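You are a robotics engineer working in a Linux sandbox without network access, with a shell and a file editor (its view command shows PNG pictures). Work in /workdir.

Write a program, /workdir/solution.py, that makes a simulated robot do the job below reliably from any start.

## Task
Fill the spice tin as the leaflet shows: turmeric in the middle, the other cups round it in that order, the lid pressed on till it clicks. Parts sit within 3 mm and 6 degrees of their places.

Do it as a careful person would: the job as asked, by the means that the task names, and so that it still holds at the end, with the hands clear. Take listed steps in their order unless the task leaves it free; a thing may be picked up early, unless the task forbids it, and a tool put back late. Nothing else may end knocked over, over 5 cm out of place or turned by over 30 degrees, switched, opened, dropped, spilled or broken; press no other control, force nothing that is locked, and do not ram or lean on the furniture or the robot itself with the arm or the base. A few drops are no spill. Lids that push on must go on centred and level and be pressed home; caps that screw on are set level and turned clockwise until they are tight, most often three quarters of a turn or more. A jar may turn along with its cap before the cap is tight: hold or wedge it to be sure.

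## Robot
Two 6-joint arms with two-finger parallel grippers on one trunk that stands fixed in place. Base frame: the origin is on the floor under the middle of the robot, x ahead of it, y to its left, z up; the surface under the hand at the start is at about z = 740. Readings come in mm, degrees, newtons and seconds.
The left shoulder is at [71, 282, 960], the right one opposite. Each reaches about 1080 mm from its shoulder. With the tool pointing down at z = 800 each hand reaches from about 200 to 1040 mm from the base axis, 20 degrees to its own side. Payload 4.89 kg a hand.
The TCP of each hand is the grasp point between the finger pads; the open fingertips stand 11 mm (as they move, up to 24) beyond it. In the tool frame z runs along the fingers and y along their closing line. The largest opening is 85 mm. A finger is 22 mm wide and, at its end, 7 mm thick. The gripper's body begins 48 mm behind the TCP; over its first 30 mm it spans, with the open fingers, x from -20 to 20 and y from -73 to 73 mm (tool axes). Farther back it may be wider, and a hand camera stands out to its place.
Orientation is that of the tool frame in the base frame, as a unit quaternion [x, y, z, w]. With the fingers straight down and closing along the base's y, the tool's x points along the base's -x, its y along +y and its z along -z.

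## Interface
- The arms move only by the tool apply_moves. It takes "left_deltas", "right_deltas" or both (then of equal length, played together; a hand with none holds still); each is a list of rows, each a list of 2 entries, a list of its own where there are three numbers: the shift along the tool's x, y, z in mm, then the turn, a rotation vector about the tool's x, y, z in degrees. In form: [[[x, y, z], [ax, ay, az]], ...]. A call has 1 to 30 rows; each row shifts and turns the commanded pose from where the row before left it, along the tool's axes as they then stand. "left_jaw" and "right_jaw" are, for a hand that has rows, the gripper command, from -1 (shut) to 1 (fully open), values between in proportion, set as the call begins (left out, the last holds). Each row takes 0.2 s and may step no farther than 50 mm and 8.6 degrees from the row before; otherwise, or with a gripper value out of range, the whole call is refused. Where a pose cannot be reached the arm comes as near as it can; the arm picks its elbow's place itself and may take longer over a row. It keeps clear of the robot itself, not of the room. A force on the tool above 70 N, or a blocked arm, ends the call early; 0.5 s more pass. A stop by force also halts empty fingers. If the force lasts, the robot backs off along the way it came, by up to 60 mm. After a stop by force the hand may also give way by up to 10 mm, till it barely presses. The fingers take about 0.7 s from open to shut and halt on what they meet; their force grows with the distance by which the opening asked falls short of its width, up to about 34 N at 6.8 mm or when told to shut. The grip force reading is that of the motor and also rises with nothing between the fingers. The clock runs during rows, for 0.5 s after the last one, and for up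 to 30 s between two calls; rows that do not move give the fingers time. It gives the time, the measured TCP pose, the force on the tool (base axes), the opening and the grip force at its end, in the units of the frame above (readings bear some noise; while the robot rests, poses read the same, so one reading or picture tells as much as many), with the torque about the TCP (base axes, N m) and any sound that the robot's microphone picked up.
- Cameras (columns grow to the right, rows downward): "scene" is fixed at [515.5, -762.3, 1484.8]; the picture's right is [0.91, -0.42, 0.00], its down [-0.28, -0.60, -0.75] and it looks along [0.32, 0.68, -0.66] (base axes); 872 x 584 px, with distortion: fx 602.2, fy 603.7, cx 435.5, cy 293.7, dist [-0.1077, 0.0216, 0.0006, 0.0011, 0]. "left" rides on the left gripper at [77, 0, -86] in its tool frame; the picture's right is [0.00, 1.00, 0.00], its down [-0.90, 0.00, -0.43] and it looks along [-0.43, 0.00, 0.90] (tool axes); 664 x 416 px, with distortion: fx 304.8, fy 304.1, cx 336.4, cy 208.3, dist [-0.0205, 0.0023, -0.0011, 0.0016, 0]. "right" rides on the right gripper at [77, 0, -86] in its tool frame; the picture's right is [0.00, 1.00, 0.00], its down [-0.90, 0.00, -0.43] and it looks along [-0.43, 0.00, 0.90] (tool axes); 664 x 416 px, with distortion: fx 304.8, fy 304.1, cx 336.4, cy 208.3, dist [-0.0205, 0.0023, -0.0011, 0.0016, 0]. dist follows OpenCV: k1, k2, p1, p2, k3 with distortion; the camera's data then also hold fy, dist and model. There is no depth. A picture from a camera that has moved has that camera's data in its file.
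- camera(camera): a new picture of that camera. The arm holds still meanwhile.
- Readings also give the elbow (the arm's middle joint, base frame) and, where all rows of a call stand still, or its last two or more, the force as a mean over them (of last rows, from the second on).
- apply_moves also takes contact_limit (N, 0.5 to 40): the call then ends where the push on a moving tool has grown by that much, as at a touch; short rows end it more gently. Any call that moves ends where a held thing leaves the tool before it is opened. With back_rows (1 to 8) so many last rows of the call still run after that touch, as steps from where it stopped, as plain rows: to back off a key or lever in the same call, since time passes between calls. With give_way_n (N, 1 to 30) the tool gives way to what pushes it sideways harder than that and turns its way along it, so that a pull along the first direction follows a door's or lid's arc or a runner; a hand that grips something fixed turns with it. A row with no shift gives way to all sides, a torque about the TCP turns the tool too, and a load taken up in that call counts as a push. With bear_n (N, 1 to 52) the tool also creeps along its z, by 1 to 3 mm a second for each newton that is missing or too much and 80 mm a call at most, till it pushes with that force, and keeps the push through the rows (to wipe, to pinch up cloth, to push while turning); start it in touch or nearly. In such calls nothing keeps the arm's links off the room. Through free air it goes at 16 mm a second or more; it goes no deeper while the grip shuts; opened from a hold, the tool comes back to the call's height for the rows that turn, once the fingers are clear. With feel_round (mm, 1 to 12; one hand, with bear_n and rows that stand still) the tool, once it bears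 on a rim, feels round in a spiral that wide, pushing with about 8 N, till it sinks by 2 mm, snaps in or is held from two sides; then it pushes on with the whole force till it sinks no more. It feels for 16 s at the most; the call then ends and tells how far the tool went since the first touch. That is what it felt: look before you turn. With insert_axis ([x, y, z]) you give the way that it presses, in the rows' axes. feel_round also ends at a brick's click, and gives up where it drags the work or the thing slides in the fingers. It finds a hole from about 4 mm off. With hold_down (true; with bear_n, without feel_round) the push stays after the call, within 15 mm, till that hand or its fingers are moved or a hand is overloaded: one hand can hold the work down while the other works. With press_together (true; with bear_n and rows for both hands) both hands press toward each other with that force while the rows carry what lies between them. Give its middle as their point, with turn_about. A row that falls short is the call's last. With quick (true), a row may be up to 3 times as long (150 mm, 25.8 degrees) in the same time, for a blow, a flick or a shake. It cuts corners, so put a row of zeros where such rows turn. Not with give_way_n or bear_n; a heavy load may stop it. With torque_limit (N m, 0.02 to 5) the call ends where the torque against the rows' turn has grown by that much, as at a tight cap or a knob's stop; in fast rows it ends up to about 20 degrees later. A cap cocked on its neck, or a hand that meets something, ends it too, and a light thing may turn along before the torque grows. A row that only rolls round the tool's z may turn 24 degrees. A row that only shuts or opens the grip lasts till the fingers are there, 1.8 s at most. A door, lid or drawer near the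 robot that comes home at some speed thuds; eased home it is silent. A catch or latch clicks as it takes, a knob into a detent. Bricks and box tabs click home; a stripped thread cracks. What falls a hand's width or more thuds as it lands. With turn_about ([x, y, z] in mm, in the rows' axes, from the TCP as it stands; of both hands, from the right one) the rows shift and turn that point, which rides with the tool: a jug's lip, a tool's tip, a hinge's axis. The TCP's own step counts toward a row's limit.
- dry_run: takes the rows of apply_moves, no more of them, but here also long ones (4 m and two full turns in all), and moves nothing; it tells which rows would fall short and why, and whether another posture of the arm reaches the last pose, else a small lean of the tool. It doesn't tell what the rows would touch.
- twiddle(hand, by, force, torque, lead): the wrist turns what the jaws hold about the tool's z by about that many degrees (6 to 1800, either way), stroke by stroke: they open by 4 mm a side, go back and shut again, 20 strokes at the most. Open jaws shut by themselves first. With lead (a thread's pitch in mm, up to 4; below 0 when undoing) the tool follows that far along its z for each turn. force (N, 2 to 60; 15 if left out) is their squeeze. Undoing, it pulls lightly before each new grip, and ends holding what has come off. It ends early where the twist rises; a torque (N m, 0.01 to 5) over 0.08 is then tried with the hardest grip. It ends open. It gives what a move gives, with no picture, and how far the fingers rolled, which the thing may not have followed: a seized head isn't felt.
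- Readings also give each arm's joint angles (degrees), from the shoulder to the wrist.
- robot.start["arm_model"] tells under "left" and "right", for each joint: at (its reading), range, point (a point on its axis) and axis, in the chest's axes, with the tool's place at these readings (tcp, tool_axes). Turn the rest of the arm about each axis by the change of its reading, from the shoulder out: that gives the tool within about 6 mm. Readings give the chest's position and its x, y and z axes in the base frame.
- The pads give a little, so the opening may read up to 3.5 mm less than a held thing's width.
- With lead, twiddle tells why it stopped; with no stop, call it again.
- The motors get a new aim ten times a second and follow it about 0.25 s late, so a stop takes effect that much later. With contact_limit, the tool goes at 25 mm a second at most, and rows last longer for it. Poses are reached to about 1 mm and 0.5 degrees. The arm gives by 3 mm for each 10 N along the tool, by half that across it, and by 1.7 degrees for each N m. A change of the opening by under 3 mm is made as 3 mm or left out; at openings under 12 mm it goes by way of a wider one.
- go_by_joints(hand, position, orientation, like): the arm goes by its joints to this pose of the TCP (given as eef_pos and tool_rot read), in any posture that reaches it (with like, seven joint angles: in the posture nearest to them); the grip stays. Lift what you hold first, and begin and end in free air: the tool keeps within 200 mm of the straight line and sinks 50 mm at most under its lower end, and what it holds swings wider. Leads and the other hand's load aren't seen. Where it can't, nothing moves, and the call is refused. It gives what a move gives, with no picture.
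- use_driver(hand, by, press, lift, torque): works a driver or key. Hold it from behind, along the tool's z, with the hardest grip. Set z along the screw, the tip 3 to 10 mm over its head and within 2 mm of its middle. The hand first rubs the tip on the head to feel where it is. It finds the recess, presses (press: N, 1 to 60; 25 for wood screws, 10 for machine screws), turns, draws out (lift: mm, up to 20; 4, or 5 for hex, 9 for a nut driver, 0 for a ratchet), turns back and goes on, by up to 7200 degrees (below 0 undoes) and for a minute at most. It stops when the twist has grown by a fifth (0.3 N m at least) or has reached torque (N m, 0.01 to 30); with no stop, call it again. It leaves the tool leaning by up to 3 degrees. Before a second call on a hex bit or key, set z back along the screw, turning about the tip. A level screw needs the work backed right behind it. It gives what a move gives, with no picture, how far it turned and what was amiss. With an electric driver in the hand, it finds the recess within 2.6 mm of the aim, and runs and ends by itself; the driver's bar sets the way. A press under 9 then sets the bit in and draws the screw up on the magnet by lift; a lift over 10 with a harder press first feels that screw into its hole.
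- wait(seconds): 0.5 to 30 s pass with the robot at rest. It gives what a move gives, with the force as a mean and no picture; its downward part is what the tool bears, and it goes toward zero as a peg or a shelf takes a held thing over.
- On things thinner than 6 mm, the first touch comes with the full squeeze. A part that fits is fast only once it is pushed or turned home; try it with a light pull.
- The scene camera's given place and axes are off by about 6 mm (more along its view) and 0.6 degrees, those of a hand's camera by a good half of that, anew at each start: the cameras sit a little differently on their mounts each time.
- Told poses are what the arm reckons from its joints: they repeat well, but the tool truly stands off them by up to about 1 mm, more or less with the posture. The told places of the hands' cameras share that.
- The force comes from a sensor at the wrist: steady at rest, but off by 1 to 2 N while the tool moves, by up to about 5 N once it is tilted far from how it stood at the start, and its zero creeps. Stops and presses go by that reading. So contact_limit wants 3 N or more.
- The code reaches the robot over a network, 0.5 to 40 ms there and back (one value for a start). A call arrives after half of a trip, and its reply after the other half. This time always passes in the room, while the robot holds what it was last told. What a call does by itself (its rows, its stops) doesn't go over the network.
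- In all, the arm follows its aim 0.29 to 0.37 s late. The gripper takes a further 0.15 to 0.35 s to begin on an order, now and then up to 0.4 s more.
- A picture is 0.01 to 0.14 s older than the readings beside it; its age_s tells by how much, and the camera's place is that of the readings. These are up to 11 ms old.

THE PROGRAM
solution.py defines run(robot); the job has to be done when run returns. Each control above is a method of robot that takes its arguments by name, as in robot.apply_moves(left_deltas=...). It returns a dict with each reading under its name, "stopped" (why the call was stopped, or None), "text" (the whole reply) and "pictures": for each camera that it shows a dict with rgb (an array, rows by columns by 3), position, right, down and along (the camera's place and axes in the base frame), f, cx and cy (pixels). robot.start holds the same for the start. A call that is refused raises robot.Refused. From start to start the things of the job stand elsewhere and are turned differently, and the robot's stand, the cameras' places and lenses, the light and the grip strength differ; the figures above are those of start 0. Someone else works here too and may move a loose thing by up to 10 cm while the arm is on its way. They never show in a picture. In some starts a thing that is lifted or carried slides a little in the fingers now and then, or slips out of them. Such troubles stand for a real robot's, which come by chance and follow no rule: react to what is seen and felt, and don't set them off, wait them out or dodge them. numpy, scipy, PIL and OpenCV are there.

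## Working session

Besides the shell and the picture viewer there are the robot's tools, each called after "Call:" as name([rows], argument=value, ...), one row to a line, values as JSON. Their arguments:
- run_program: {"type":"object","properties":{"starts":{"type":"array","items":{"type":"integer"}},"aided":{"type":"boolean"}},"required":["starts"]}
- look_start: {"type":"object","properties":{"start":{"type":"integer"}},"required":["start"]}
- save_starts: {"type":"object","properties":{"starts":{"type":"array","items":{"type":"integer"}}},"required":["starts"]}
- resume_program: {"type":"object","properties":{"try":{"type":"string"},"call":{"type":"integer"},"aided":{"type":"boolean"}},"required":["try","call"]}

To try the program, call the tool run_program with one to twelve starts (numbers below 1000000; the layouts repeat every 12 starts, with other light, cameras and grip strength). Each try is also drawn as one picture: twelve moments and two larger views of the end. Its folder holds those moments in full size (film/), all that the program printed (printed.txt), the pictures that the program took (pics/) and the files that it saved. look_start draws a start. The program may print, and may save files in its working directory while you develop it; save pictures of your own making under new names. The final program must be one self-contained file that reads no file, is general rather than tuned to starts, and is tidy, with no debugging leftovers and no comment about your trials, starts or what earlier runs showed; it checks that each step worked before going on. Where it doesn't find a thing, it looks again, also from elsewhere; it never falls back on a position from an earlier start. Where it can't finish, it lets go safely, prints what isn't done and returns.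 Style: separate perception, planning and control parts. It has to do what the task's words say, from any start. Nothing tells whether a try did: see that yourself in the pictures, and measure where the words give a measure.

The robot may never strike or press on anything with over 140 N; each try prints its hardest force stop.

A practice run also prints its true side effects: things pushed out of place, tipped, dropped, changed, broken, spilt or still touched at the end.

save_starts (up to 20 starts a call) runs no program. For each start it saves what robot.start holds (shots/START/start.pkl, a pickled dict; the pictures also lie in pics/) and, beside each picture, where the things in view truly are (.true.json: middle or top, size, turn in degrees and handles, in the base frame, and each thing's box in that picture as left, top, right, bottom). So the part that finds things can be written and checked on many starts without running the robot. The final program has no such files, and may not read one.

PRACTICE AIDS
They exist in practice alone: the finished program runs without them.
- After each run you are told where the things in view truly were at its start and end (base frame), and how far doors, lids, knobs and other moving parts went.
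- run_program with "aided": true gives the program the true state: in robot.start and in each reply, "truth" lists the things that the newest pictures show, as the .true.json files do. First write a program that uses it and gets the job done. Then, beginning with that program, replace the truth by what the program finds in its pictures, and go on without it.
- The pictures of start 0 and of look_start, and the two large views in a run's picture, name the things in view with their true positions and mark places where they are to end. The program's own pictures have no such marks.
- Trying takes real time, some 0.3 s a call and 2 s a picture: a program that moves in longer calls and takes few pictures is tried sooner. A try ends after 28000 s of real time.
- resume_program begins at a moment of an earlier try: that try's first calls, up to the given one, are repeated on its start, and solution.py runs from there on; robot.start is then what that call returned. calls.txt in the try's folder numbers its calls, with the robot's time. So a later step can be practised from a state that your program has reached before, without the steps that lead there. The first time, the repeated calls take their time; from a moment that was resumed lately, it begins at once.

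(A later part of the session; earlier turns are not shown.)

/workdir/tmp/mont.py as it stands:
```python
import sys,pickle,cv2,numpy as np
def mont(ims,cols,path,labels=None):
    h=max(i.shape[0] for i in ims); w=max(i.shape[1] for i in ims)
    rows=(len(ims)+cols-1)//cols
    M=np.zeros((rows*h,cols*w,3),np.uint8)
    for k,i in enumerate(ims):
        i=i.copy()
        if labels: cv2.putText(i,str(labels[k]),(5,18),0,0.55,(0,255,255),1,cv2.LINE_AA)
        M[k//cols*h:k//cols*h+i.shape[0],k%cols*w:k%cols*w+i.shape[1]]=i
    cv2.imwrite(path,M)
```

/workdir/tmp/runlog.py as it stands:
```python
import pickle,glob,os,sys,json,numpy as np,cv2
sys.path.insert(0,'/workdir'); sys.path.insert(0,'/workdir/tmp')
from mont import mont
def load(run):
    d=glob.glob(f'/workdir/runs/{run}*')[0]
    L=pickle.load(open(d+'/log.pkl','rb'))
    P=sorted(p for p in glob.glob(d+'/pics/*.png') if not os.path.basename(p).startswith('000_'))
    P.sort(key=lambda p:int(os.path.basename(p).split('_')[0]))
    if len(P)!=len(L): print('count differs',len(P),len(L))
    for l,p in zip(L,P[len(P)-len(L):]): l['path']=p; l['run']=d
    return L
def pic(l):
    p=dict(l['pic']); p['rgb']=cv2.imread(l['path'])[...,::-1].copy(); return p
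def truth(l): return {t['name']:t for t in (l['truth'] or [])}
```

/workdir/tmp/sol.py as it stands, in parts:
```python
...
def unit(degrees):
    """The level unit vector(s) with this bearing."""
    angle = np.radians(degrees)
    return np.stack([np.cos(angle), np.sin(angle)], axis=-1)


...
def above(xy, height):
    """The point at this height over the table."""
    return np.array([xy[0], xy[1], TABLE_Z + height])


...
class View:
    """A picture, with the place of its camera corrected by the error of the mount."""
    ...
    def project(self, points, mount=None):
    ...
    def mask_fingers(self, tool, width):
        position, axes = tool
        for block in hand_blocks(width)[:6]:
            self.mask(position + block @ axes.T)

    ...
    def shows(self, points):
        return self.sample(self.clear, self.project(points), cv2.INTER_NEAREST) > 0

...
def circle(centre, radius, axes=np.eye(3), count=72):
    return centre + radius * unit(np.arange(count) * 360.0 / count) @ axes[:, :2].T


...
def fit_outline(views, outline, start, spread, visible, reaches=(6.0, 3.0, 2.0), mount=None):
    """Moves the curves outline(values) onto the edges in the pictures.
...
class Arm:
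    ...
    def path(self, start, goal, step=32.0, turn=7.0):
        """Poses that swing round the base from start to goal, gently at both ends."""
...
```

View /workdir/tmp/a.png

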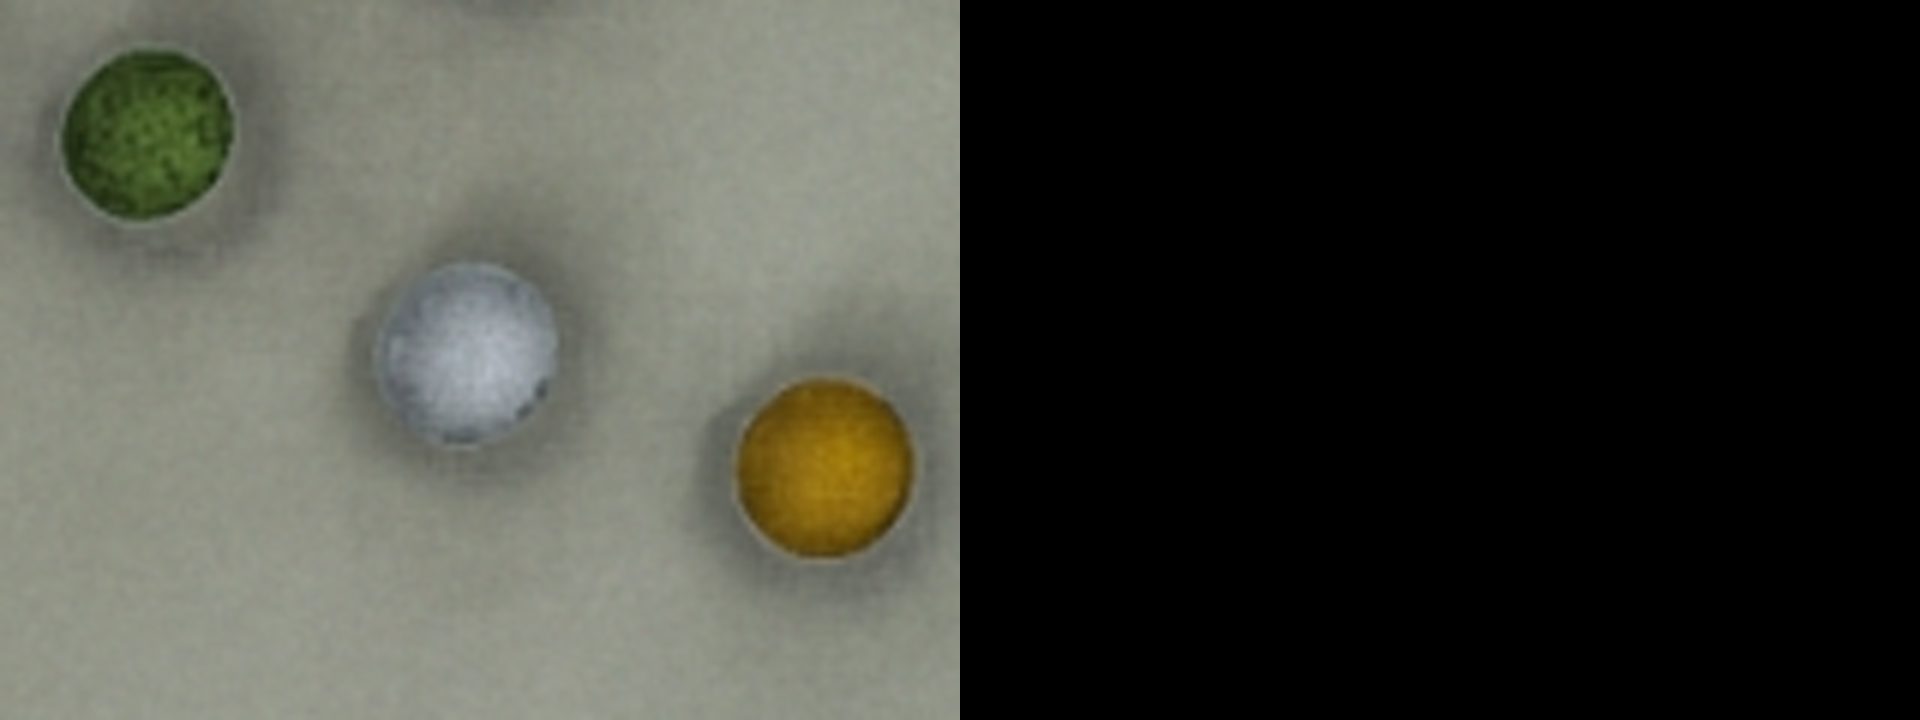

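```bash
cd /workdir && python3 - <<'E'
import sys; sys.path.insert(0,'/workdir/tmp')
from runlog import *
import sol as S
L=load('006'); ims=[]
for i in range(207,213):
    l=L[i]; v=S.View(pic(l),l['mount'],l['table']); T=truth(l)
    im=np.clip(cv2.imread(l['path'])*1.3,0,255).astype(np.uint8)
    print(i,l['who'],T.get('spice tin lid'))
    ims.append(cv2.resize(im,None,fx=1.5,fy=1.5,interpolation=cv2.INTER_CUBIC))
mont(ims[:4],2,'tmp/a.png',list(range(207,211)))
E
tail -22 runs/006_start1/printed.txt | cut -c1-170
```

```text
207 ['step', 'bring', 'pick', 'look'] {'name': 'spice tin lid', 'centre': [907.0, -331.0, 757.0], 'size': [203.0, 203.0, 34.0], 'yaw': -75.0, 'tilt': 0, 'foot_top_z': [740.0, 774.0]}
208 ['bring', 'pick', 'first_hold', 'look'] {'name': 'spice tin lid', 'centre': [907.0, -331.0, 757.0], 'size': [203.0, 203.0, 34.0], 'yaw': -75.0, 'tilt': 0, 'foot_top_z': [740.0, 774.0]}
209 ['close_lid', 'over_tin', 'sight_held', 'look'] {'name': 'spice tin lid', 'centre': [797.0, 3.0, 822.0], 'size': [203.0, 203.0, 34.0], 'yaw': -52.0, 'tilt': 0, 'foot_top_z': [804.0, 840.0]}
210 ['close_lid', 'let_in', 'sight_held', 'look'] {'name': 'spice tin lid', 'centre': [797.0, 3.0, 812.0], 'size': [203.0, 203.0, 34.0], 'yaw': -52.0, 'tilt': 1, 'foot_top_z': [794.0, 830.0]}
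211 ['close_lid', 'let_in', 'sight_held', 'look'] {'name': 'spice tin lid', 'centre': [798.0, 4.0, 809.0], 'size': [203.0, 203.0, 34.0], 'yaw': -52.0, 'tilt': 0, 'foot_top_z': [792.0, 826.0]}
212 ['close_lid', 'let_in', 'sight_held', 'look'] {'name': 'spice tin lid', 'centre': [798.0, 3.0, 807.0], 'size': [203.0, 203.0, 34.0], 'yaw': -52.0, 'tilt': 0, 'foot_top_z': [789.0, 824.0]}
   #769 fit_held_cup [-0.02  0.08  0.14 -0.09] d[-0.02  0.08  0.14] sup 0.86/62 
   #769 fit_tin [796.72   3.57   2.07] d[-0.15 -0.19 -0.11] sup 0.76/252 ([798.0, 4.0, 764.0], 0, -87.0)
   #771 left [824.8, 57.8, 794.4] F[-0.4, -0.5, 0.8] w47.6 ['stopped in row 9 (left the force on the tool changed by as much as w']
   #771 lowered foot [824.59  56.66 744.88] met True
   #775 fit_tin [796.96   3.88   2.36] d[0.24 0.31 0.29] sup 0.76/332 ([798.0, 4.0, 764.0], 0, -87.0)
#777 PLAN lid [ 908.02 -335.02] Transfer(grip=Grip(hand='right', tilt=0.0, depth=15.0), pick_heading=np.float64(-4.0), place_heading=np.float64(20.0), rest=None)
   #779 find_lid [ 905.96 -331.73] d[-0.57  0.3 ] sup 0.53/72 
   #783 find_lid [ 906.56 -330.37] d[ 0.61 -0.14] sup 0.55/52 
   #786 fit_held_lid [-0.11 -0.29  1.17  0.65] d[-0.11 -0.29  1.17] sup 0.85/80 
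   #786 fit_tin [797.3    3.71   3.81] d[ 0.34 -0.17  1.46] sup 0.81/261 ([798.0, 4.0, 764.0], 0, -87.0)
   #789 fit_held_lid [-0.11  0.22 -0.02 -0.1 ] d[-0.11  0.22 -0.02] sup 0.89/84 
   #789 fit_tin [797.23   3.62   3.74] d[-0.07 -0.09 -0.08] sup 0.73/218 ([798.0, 4.0, 764.0], 0, -87.0)
   #791 lowered foot [797.91   4.17 778.96] met False
   #793 fit_held_lid [ 0.07 -0.   -0.68 -0.62] d[ 0.07 -0.   -0.68] sup 0.70/66 
   #793 fit_tin [797.54   3.81   3.72] d[ 0.32  0.19 -0.01] sup 0.70/207 ([798.0, 4.0, 764.0], 0, -87.0)
   #795 lowered foot [797.47   3.59 779.65] met False
   #797 fit_held_lid [ 0.18 -0.17  0.36 -0.12] d[ 0.18 -0.17  0.36] sup 0.69/64 
   #797 fit_tin [797.56   3.83   3.84] d[0.02 0.02 0.12] sup 0.68/190 ([798.0, 4.0, 764.0], 0, -87.0)
   #799 right [797.3, 3.1, 822.2] F[-2.1, -0.8, -0.3] w28.0 ['stopped in row 7 (righ: the force on the tool changed by as much as ']
   #799 lowered foot [798.25   3.86 779.38] met True
   #806 right [797.1, 3.1, 821.0] F[-7.7, -3.4, 15.3] w28.0 ['heard: snap']
The tin is filled and its lid has clicked.
```

View /workdir/tmp/a.png

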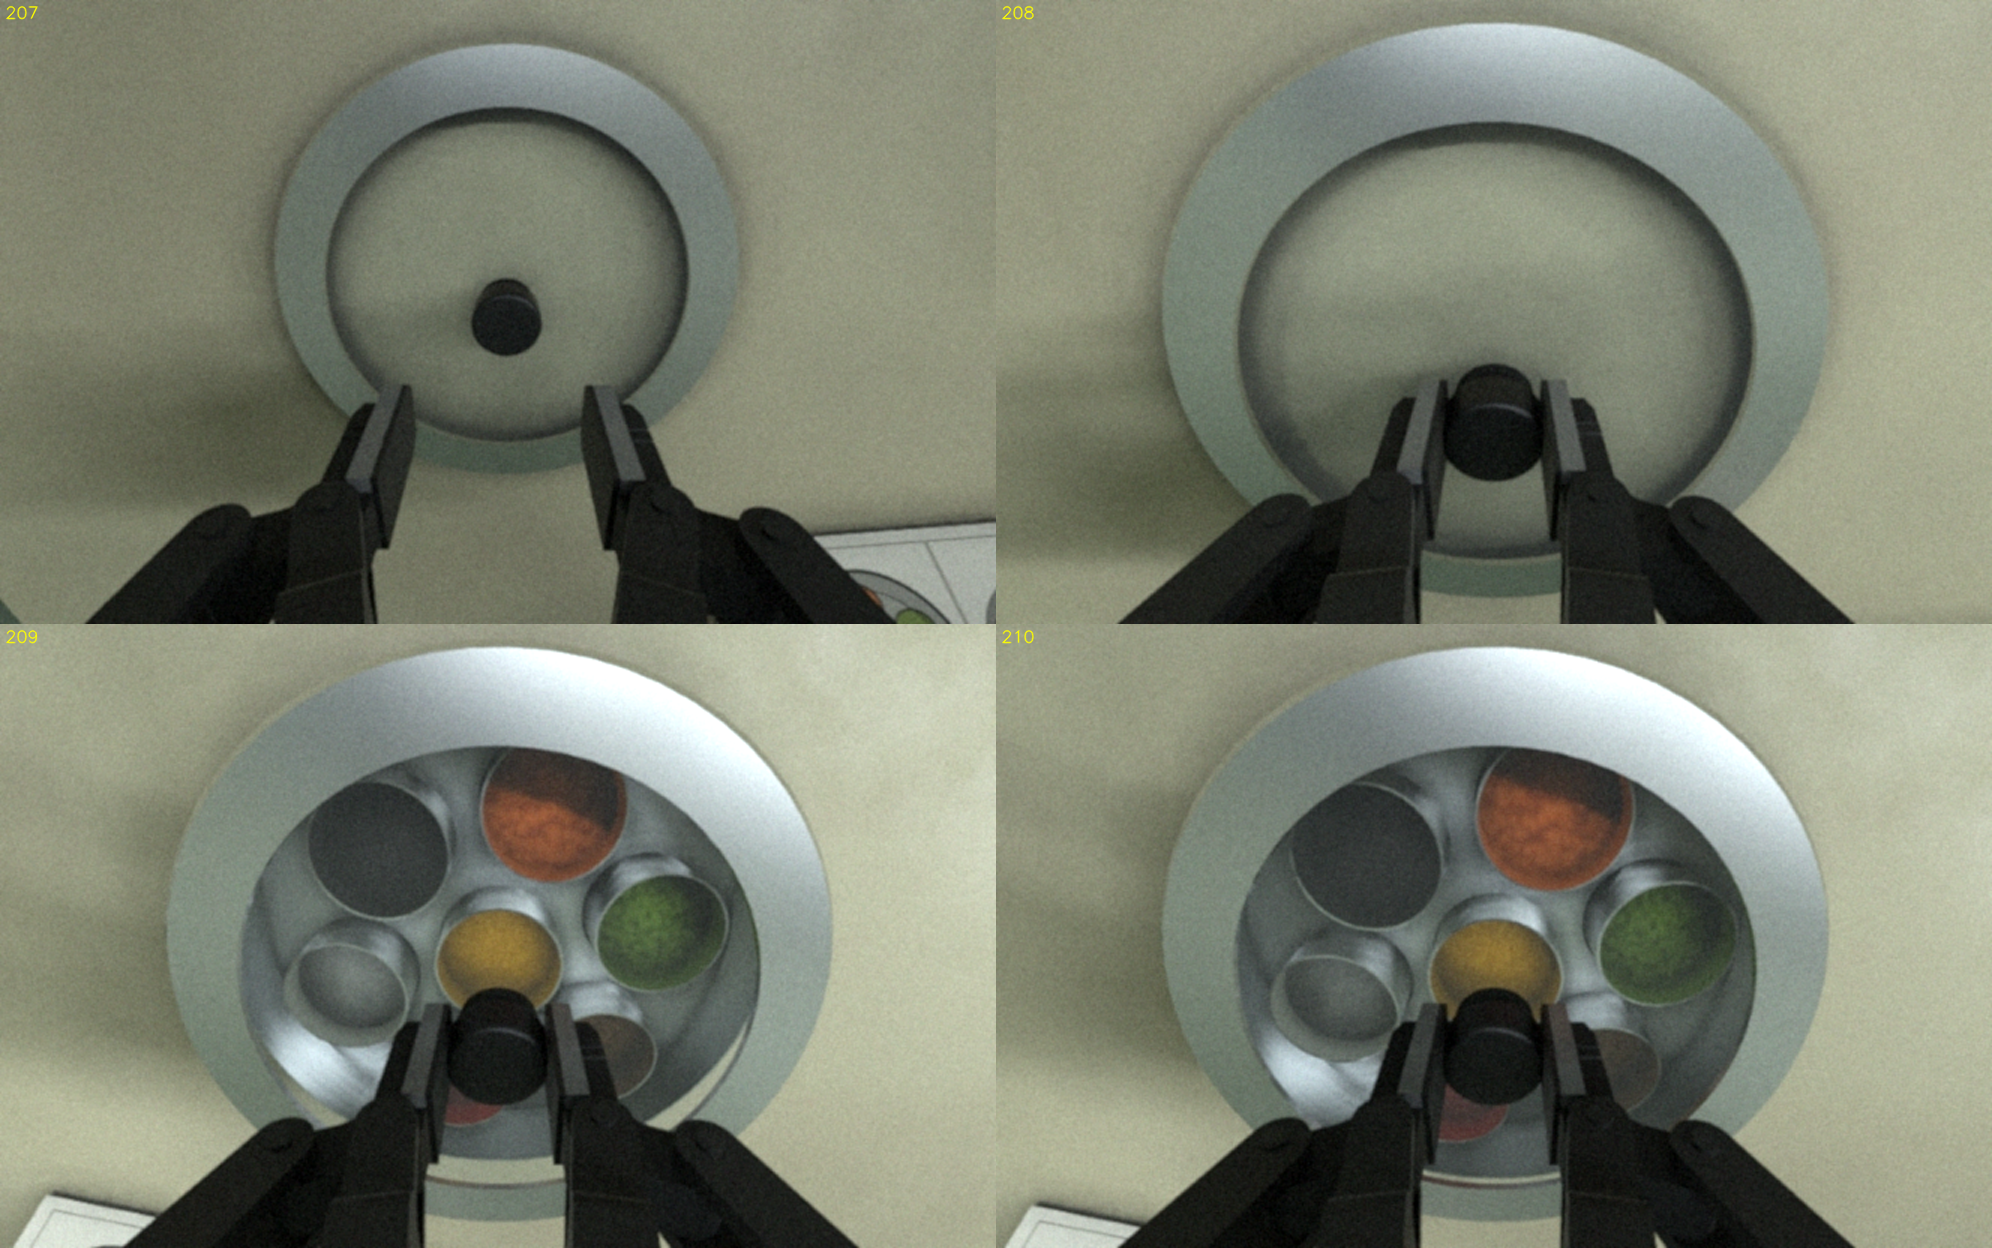

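```bash
cd /workdir && python3 - <<'E'
import sys; sys.path.insert(0,'/workdir/tmp')
from runlog import *
import sol as S
np.set_printoptions(precision=2,suppress=True,linewidth=200)
L=load('006'); V=[]
for i in (207,208):
    l=L[i]; v=S.View(pic(l),l['mount'],l['table']); v.mask_fingers(l['tool'],l['width']); V.append(v)
def outl(x): return np.stack([S.circle(S.above(x,x[2]),x[3]),S.circle(S.above(x,x[4]),x[5]),S.circle(S.above(x,x[6]),x[7])])
def vis(v,x):
    s=v.shows(outl(x)); d=v.position[:2]-x[:2]; c=S.unit(np.arange(72)*5.)@d/np.linalg.norm(d); s[2]&=c<0.1; return s
g=S.fit_outline(V,outl,[906.5,-331,12,78,12,101,34,13.6],np.array([5,5,10,10,10,10,5,3.]),vis,(6,4,3,2,2))
print(g)
ims=[]
for v,i in zip(V,(207,208)):
    k=2.5; im=cv2.resize(np.clip(cv2.imread(L[i]['path'])*1.3,0,255).astype(np.uint8)[:,100:564],None,fx=k,fy=k,interpolation=cv2.INTER_CUBIC)
    for u in v.project(outl(g.values)[vis(v,g.values)]): cv2.circle(im,(int(((u[0]-100+.5)*k-.5)*16),int(((u[1]+.5)*k-.5)*16)),20,(255,0,255),-1,cv2.LINE_AA,4)
    ims.append(im)
mont(ims,2,'tmp/a.png')
E
```

```text
Fit(values=array([ 906.47, -331.41,   10.62,   77.62,    8.19,  101.86,   33.39,   13.41]), support=np.float64(0.7597173144876325), count=215)
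```

View /workdir/tmp/a.png

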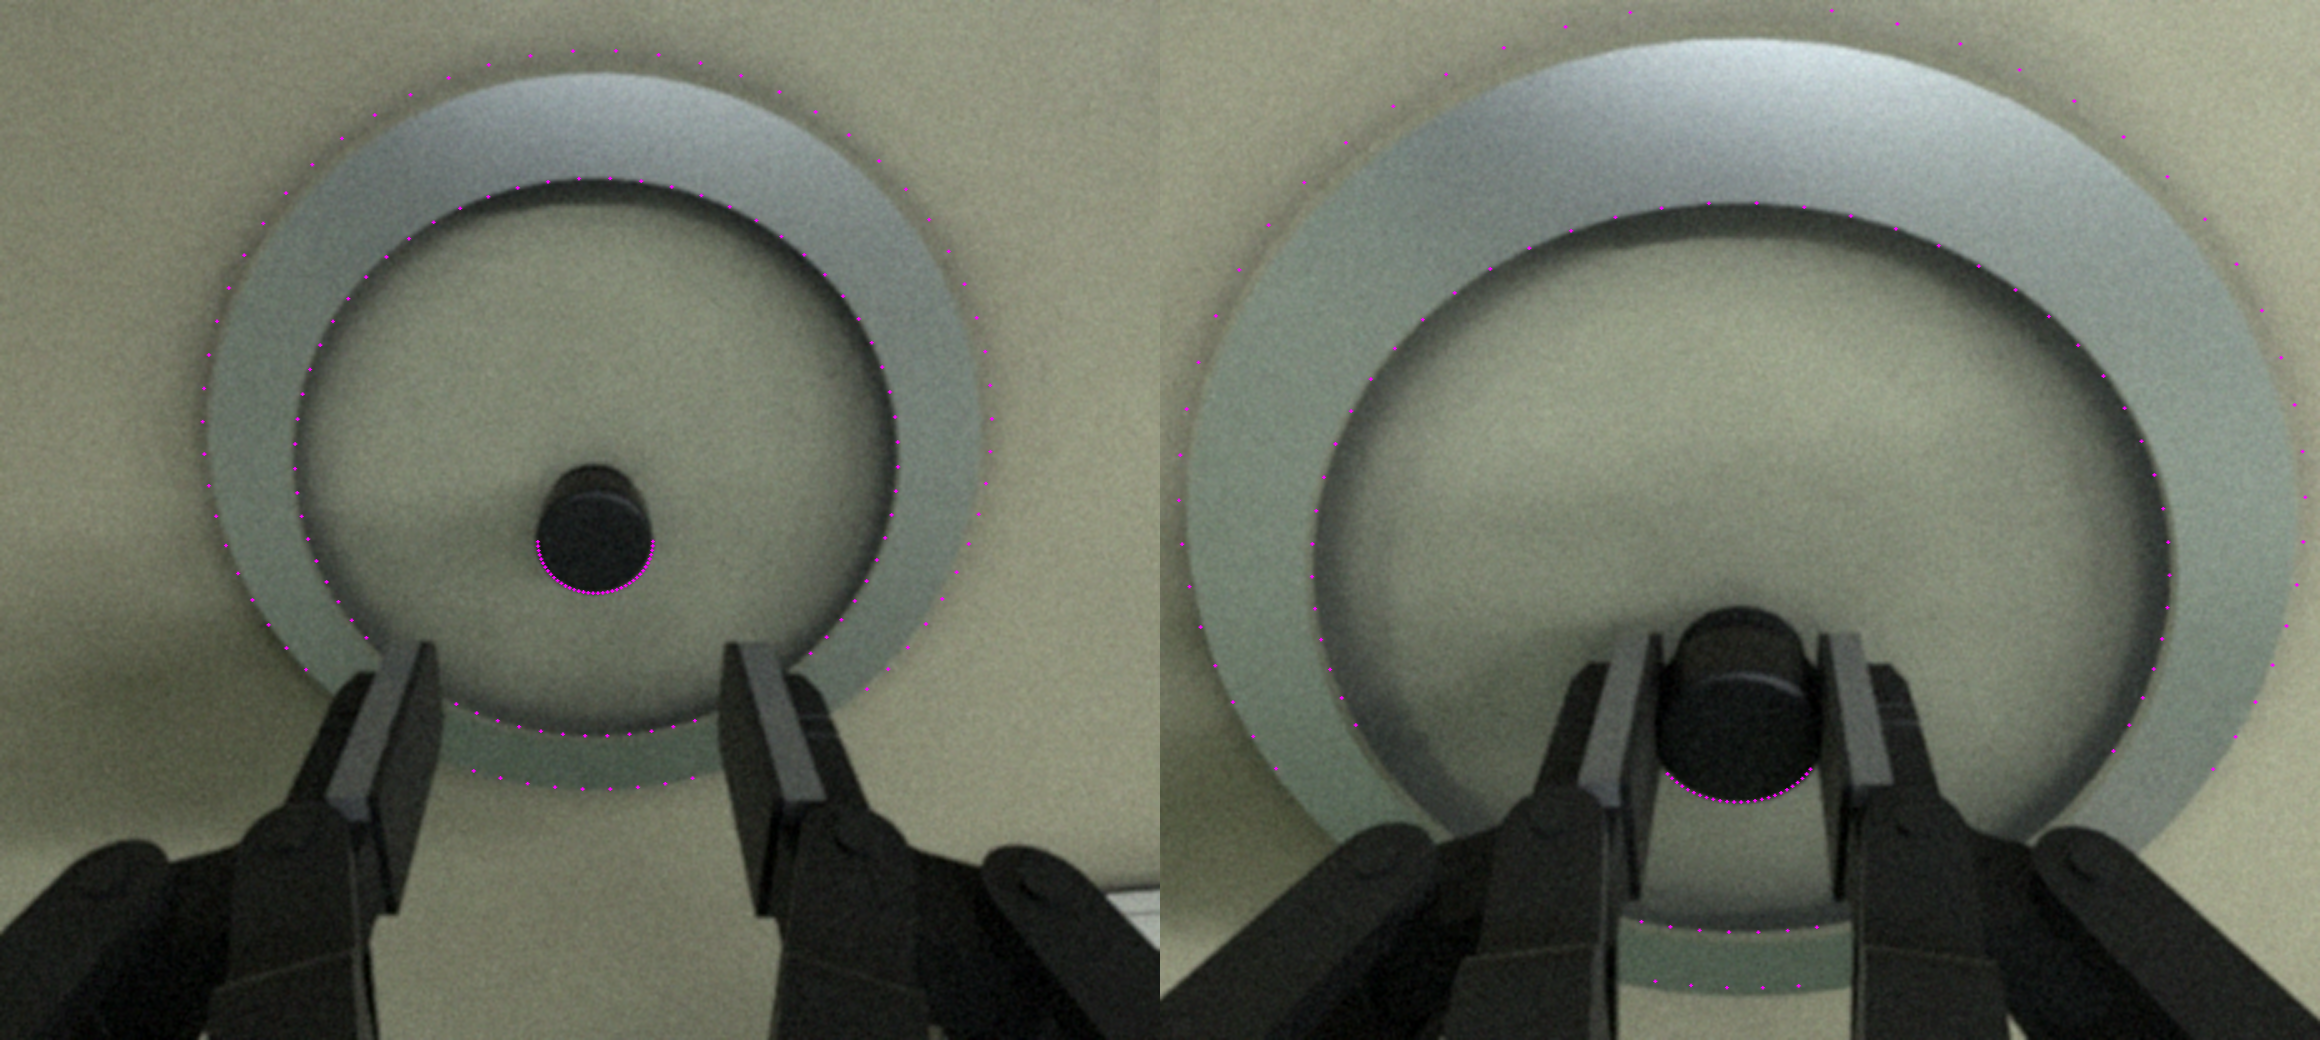

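```bash
cd /workdir && cat > tmp/l1.py <<'E'
import sys; sys.path.insert(0,'/workdir/tmp')
from runlog import *
import sol as S
np.set_printoptions(precision=2,suppress=True,linewidth=200)
L=load('006'); V=[]
for i in (207,208):
    l=L[i]; v=S.View(pic(l),l['mount'],l['table']); v.mask_fingers(l['tool'],l['width']); V.append(v)
def outl(x): return np.stack([S.circle(S.above(x,x[2]),x[3]),S.circle(S.above(x,x[4]),x[5]),S.circle(S.above(x,x[6]),x[7])])
def vis(v,x):
    s=v.shows(outl(x)); d=v.position[:2]-x[:2]; c=S.unit(np.arange(72)*5.)@d/np.linalg.norm(d); s[2]&=c<0.1; return s
for z,r in ((12,97),(5,100),(0,101)):
    g=S.fit_outline(V,outl,[906.5,-331,12,78,z,r,34,13.6],np.array([5,5,10,10,10,10,5,3.]),vis,(8,6,4,3,2,2))
    print(g)
ims=[]
for v,i in zip(V,(207,208)):
    k=2.; im=cv2.resize(np.clip(cv2.imread(L[i]['path'])*1.3,0,255).astype(np.uint8)[:,100:564],None,fx=k,fy=k,interpolation=cv2.INTER_CUBIC)
    for u in v.project(outl(g.values)[vis(v,g.values)]): cv2.circle(im,(int(((u[0]-100+.5)*k-.5)*16),int(((u[1]+.5)*k-.5)*16)),20,(255,0,255),-1,cv2.LINE_AA,4)
    ims.append(im)
mont(ims,2,'tmp/a.png')
E
python3 tmp/l1.py
```

```text
Fit(values=array([ 906.6 , -331.48,   10.36,   77.77,   13.  ,   97.44,   33.21,   13.45]), support=np.float64(0.9330985915492958), count=265)
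Fit(values=array([ 906.68, -331.48,   10.26,   77.84,   12.86,   97.53,   33.18,   13.39]), support=np.float64(0.9368421052631579), count=267)
Fit(values=array([ 906.68, -331.48,   10.28,   77.84,   12.83,   97.54,   33.18,   13.39]), support=np.float64(0.9403508771929825), count=268)
```

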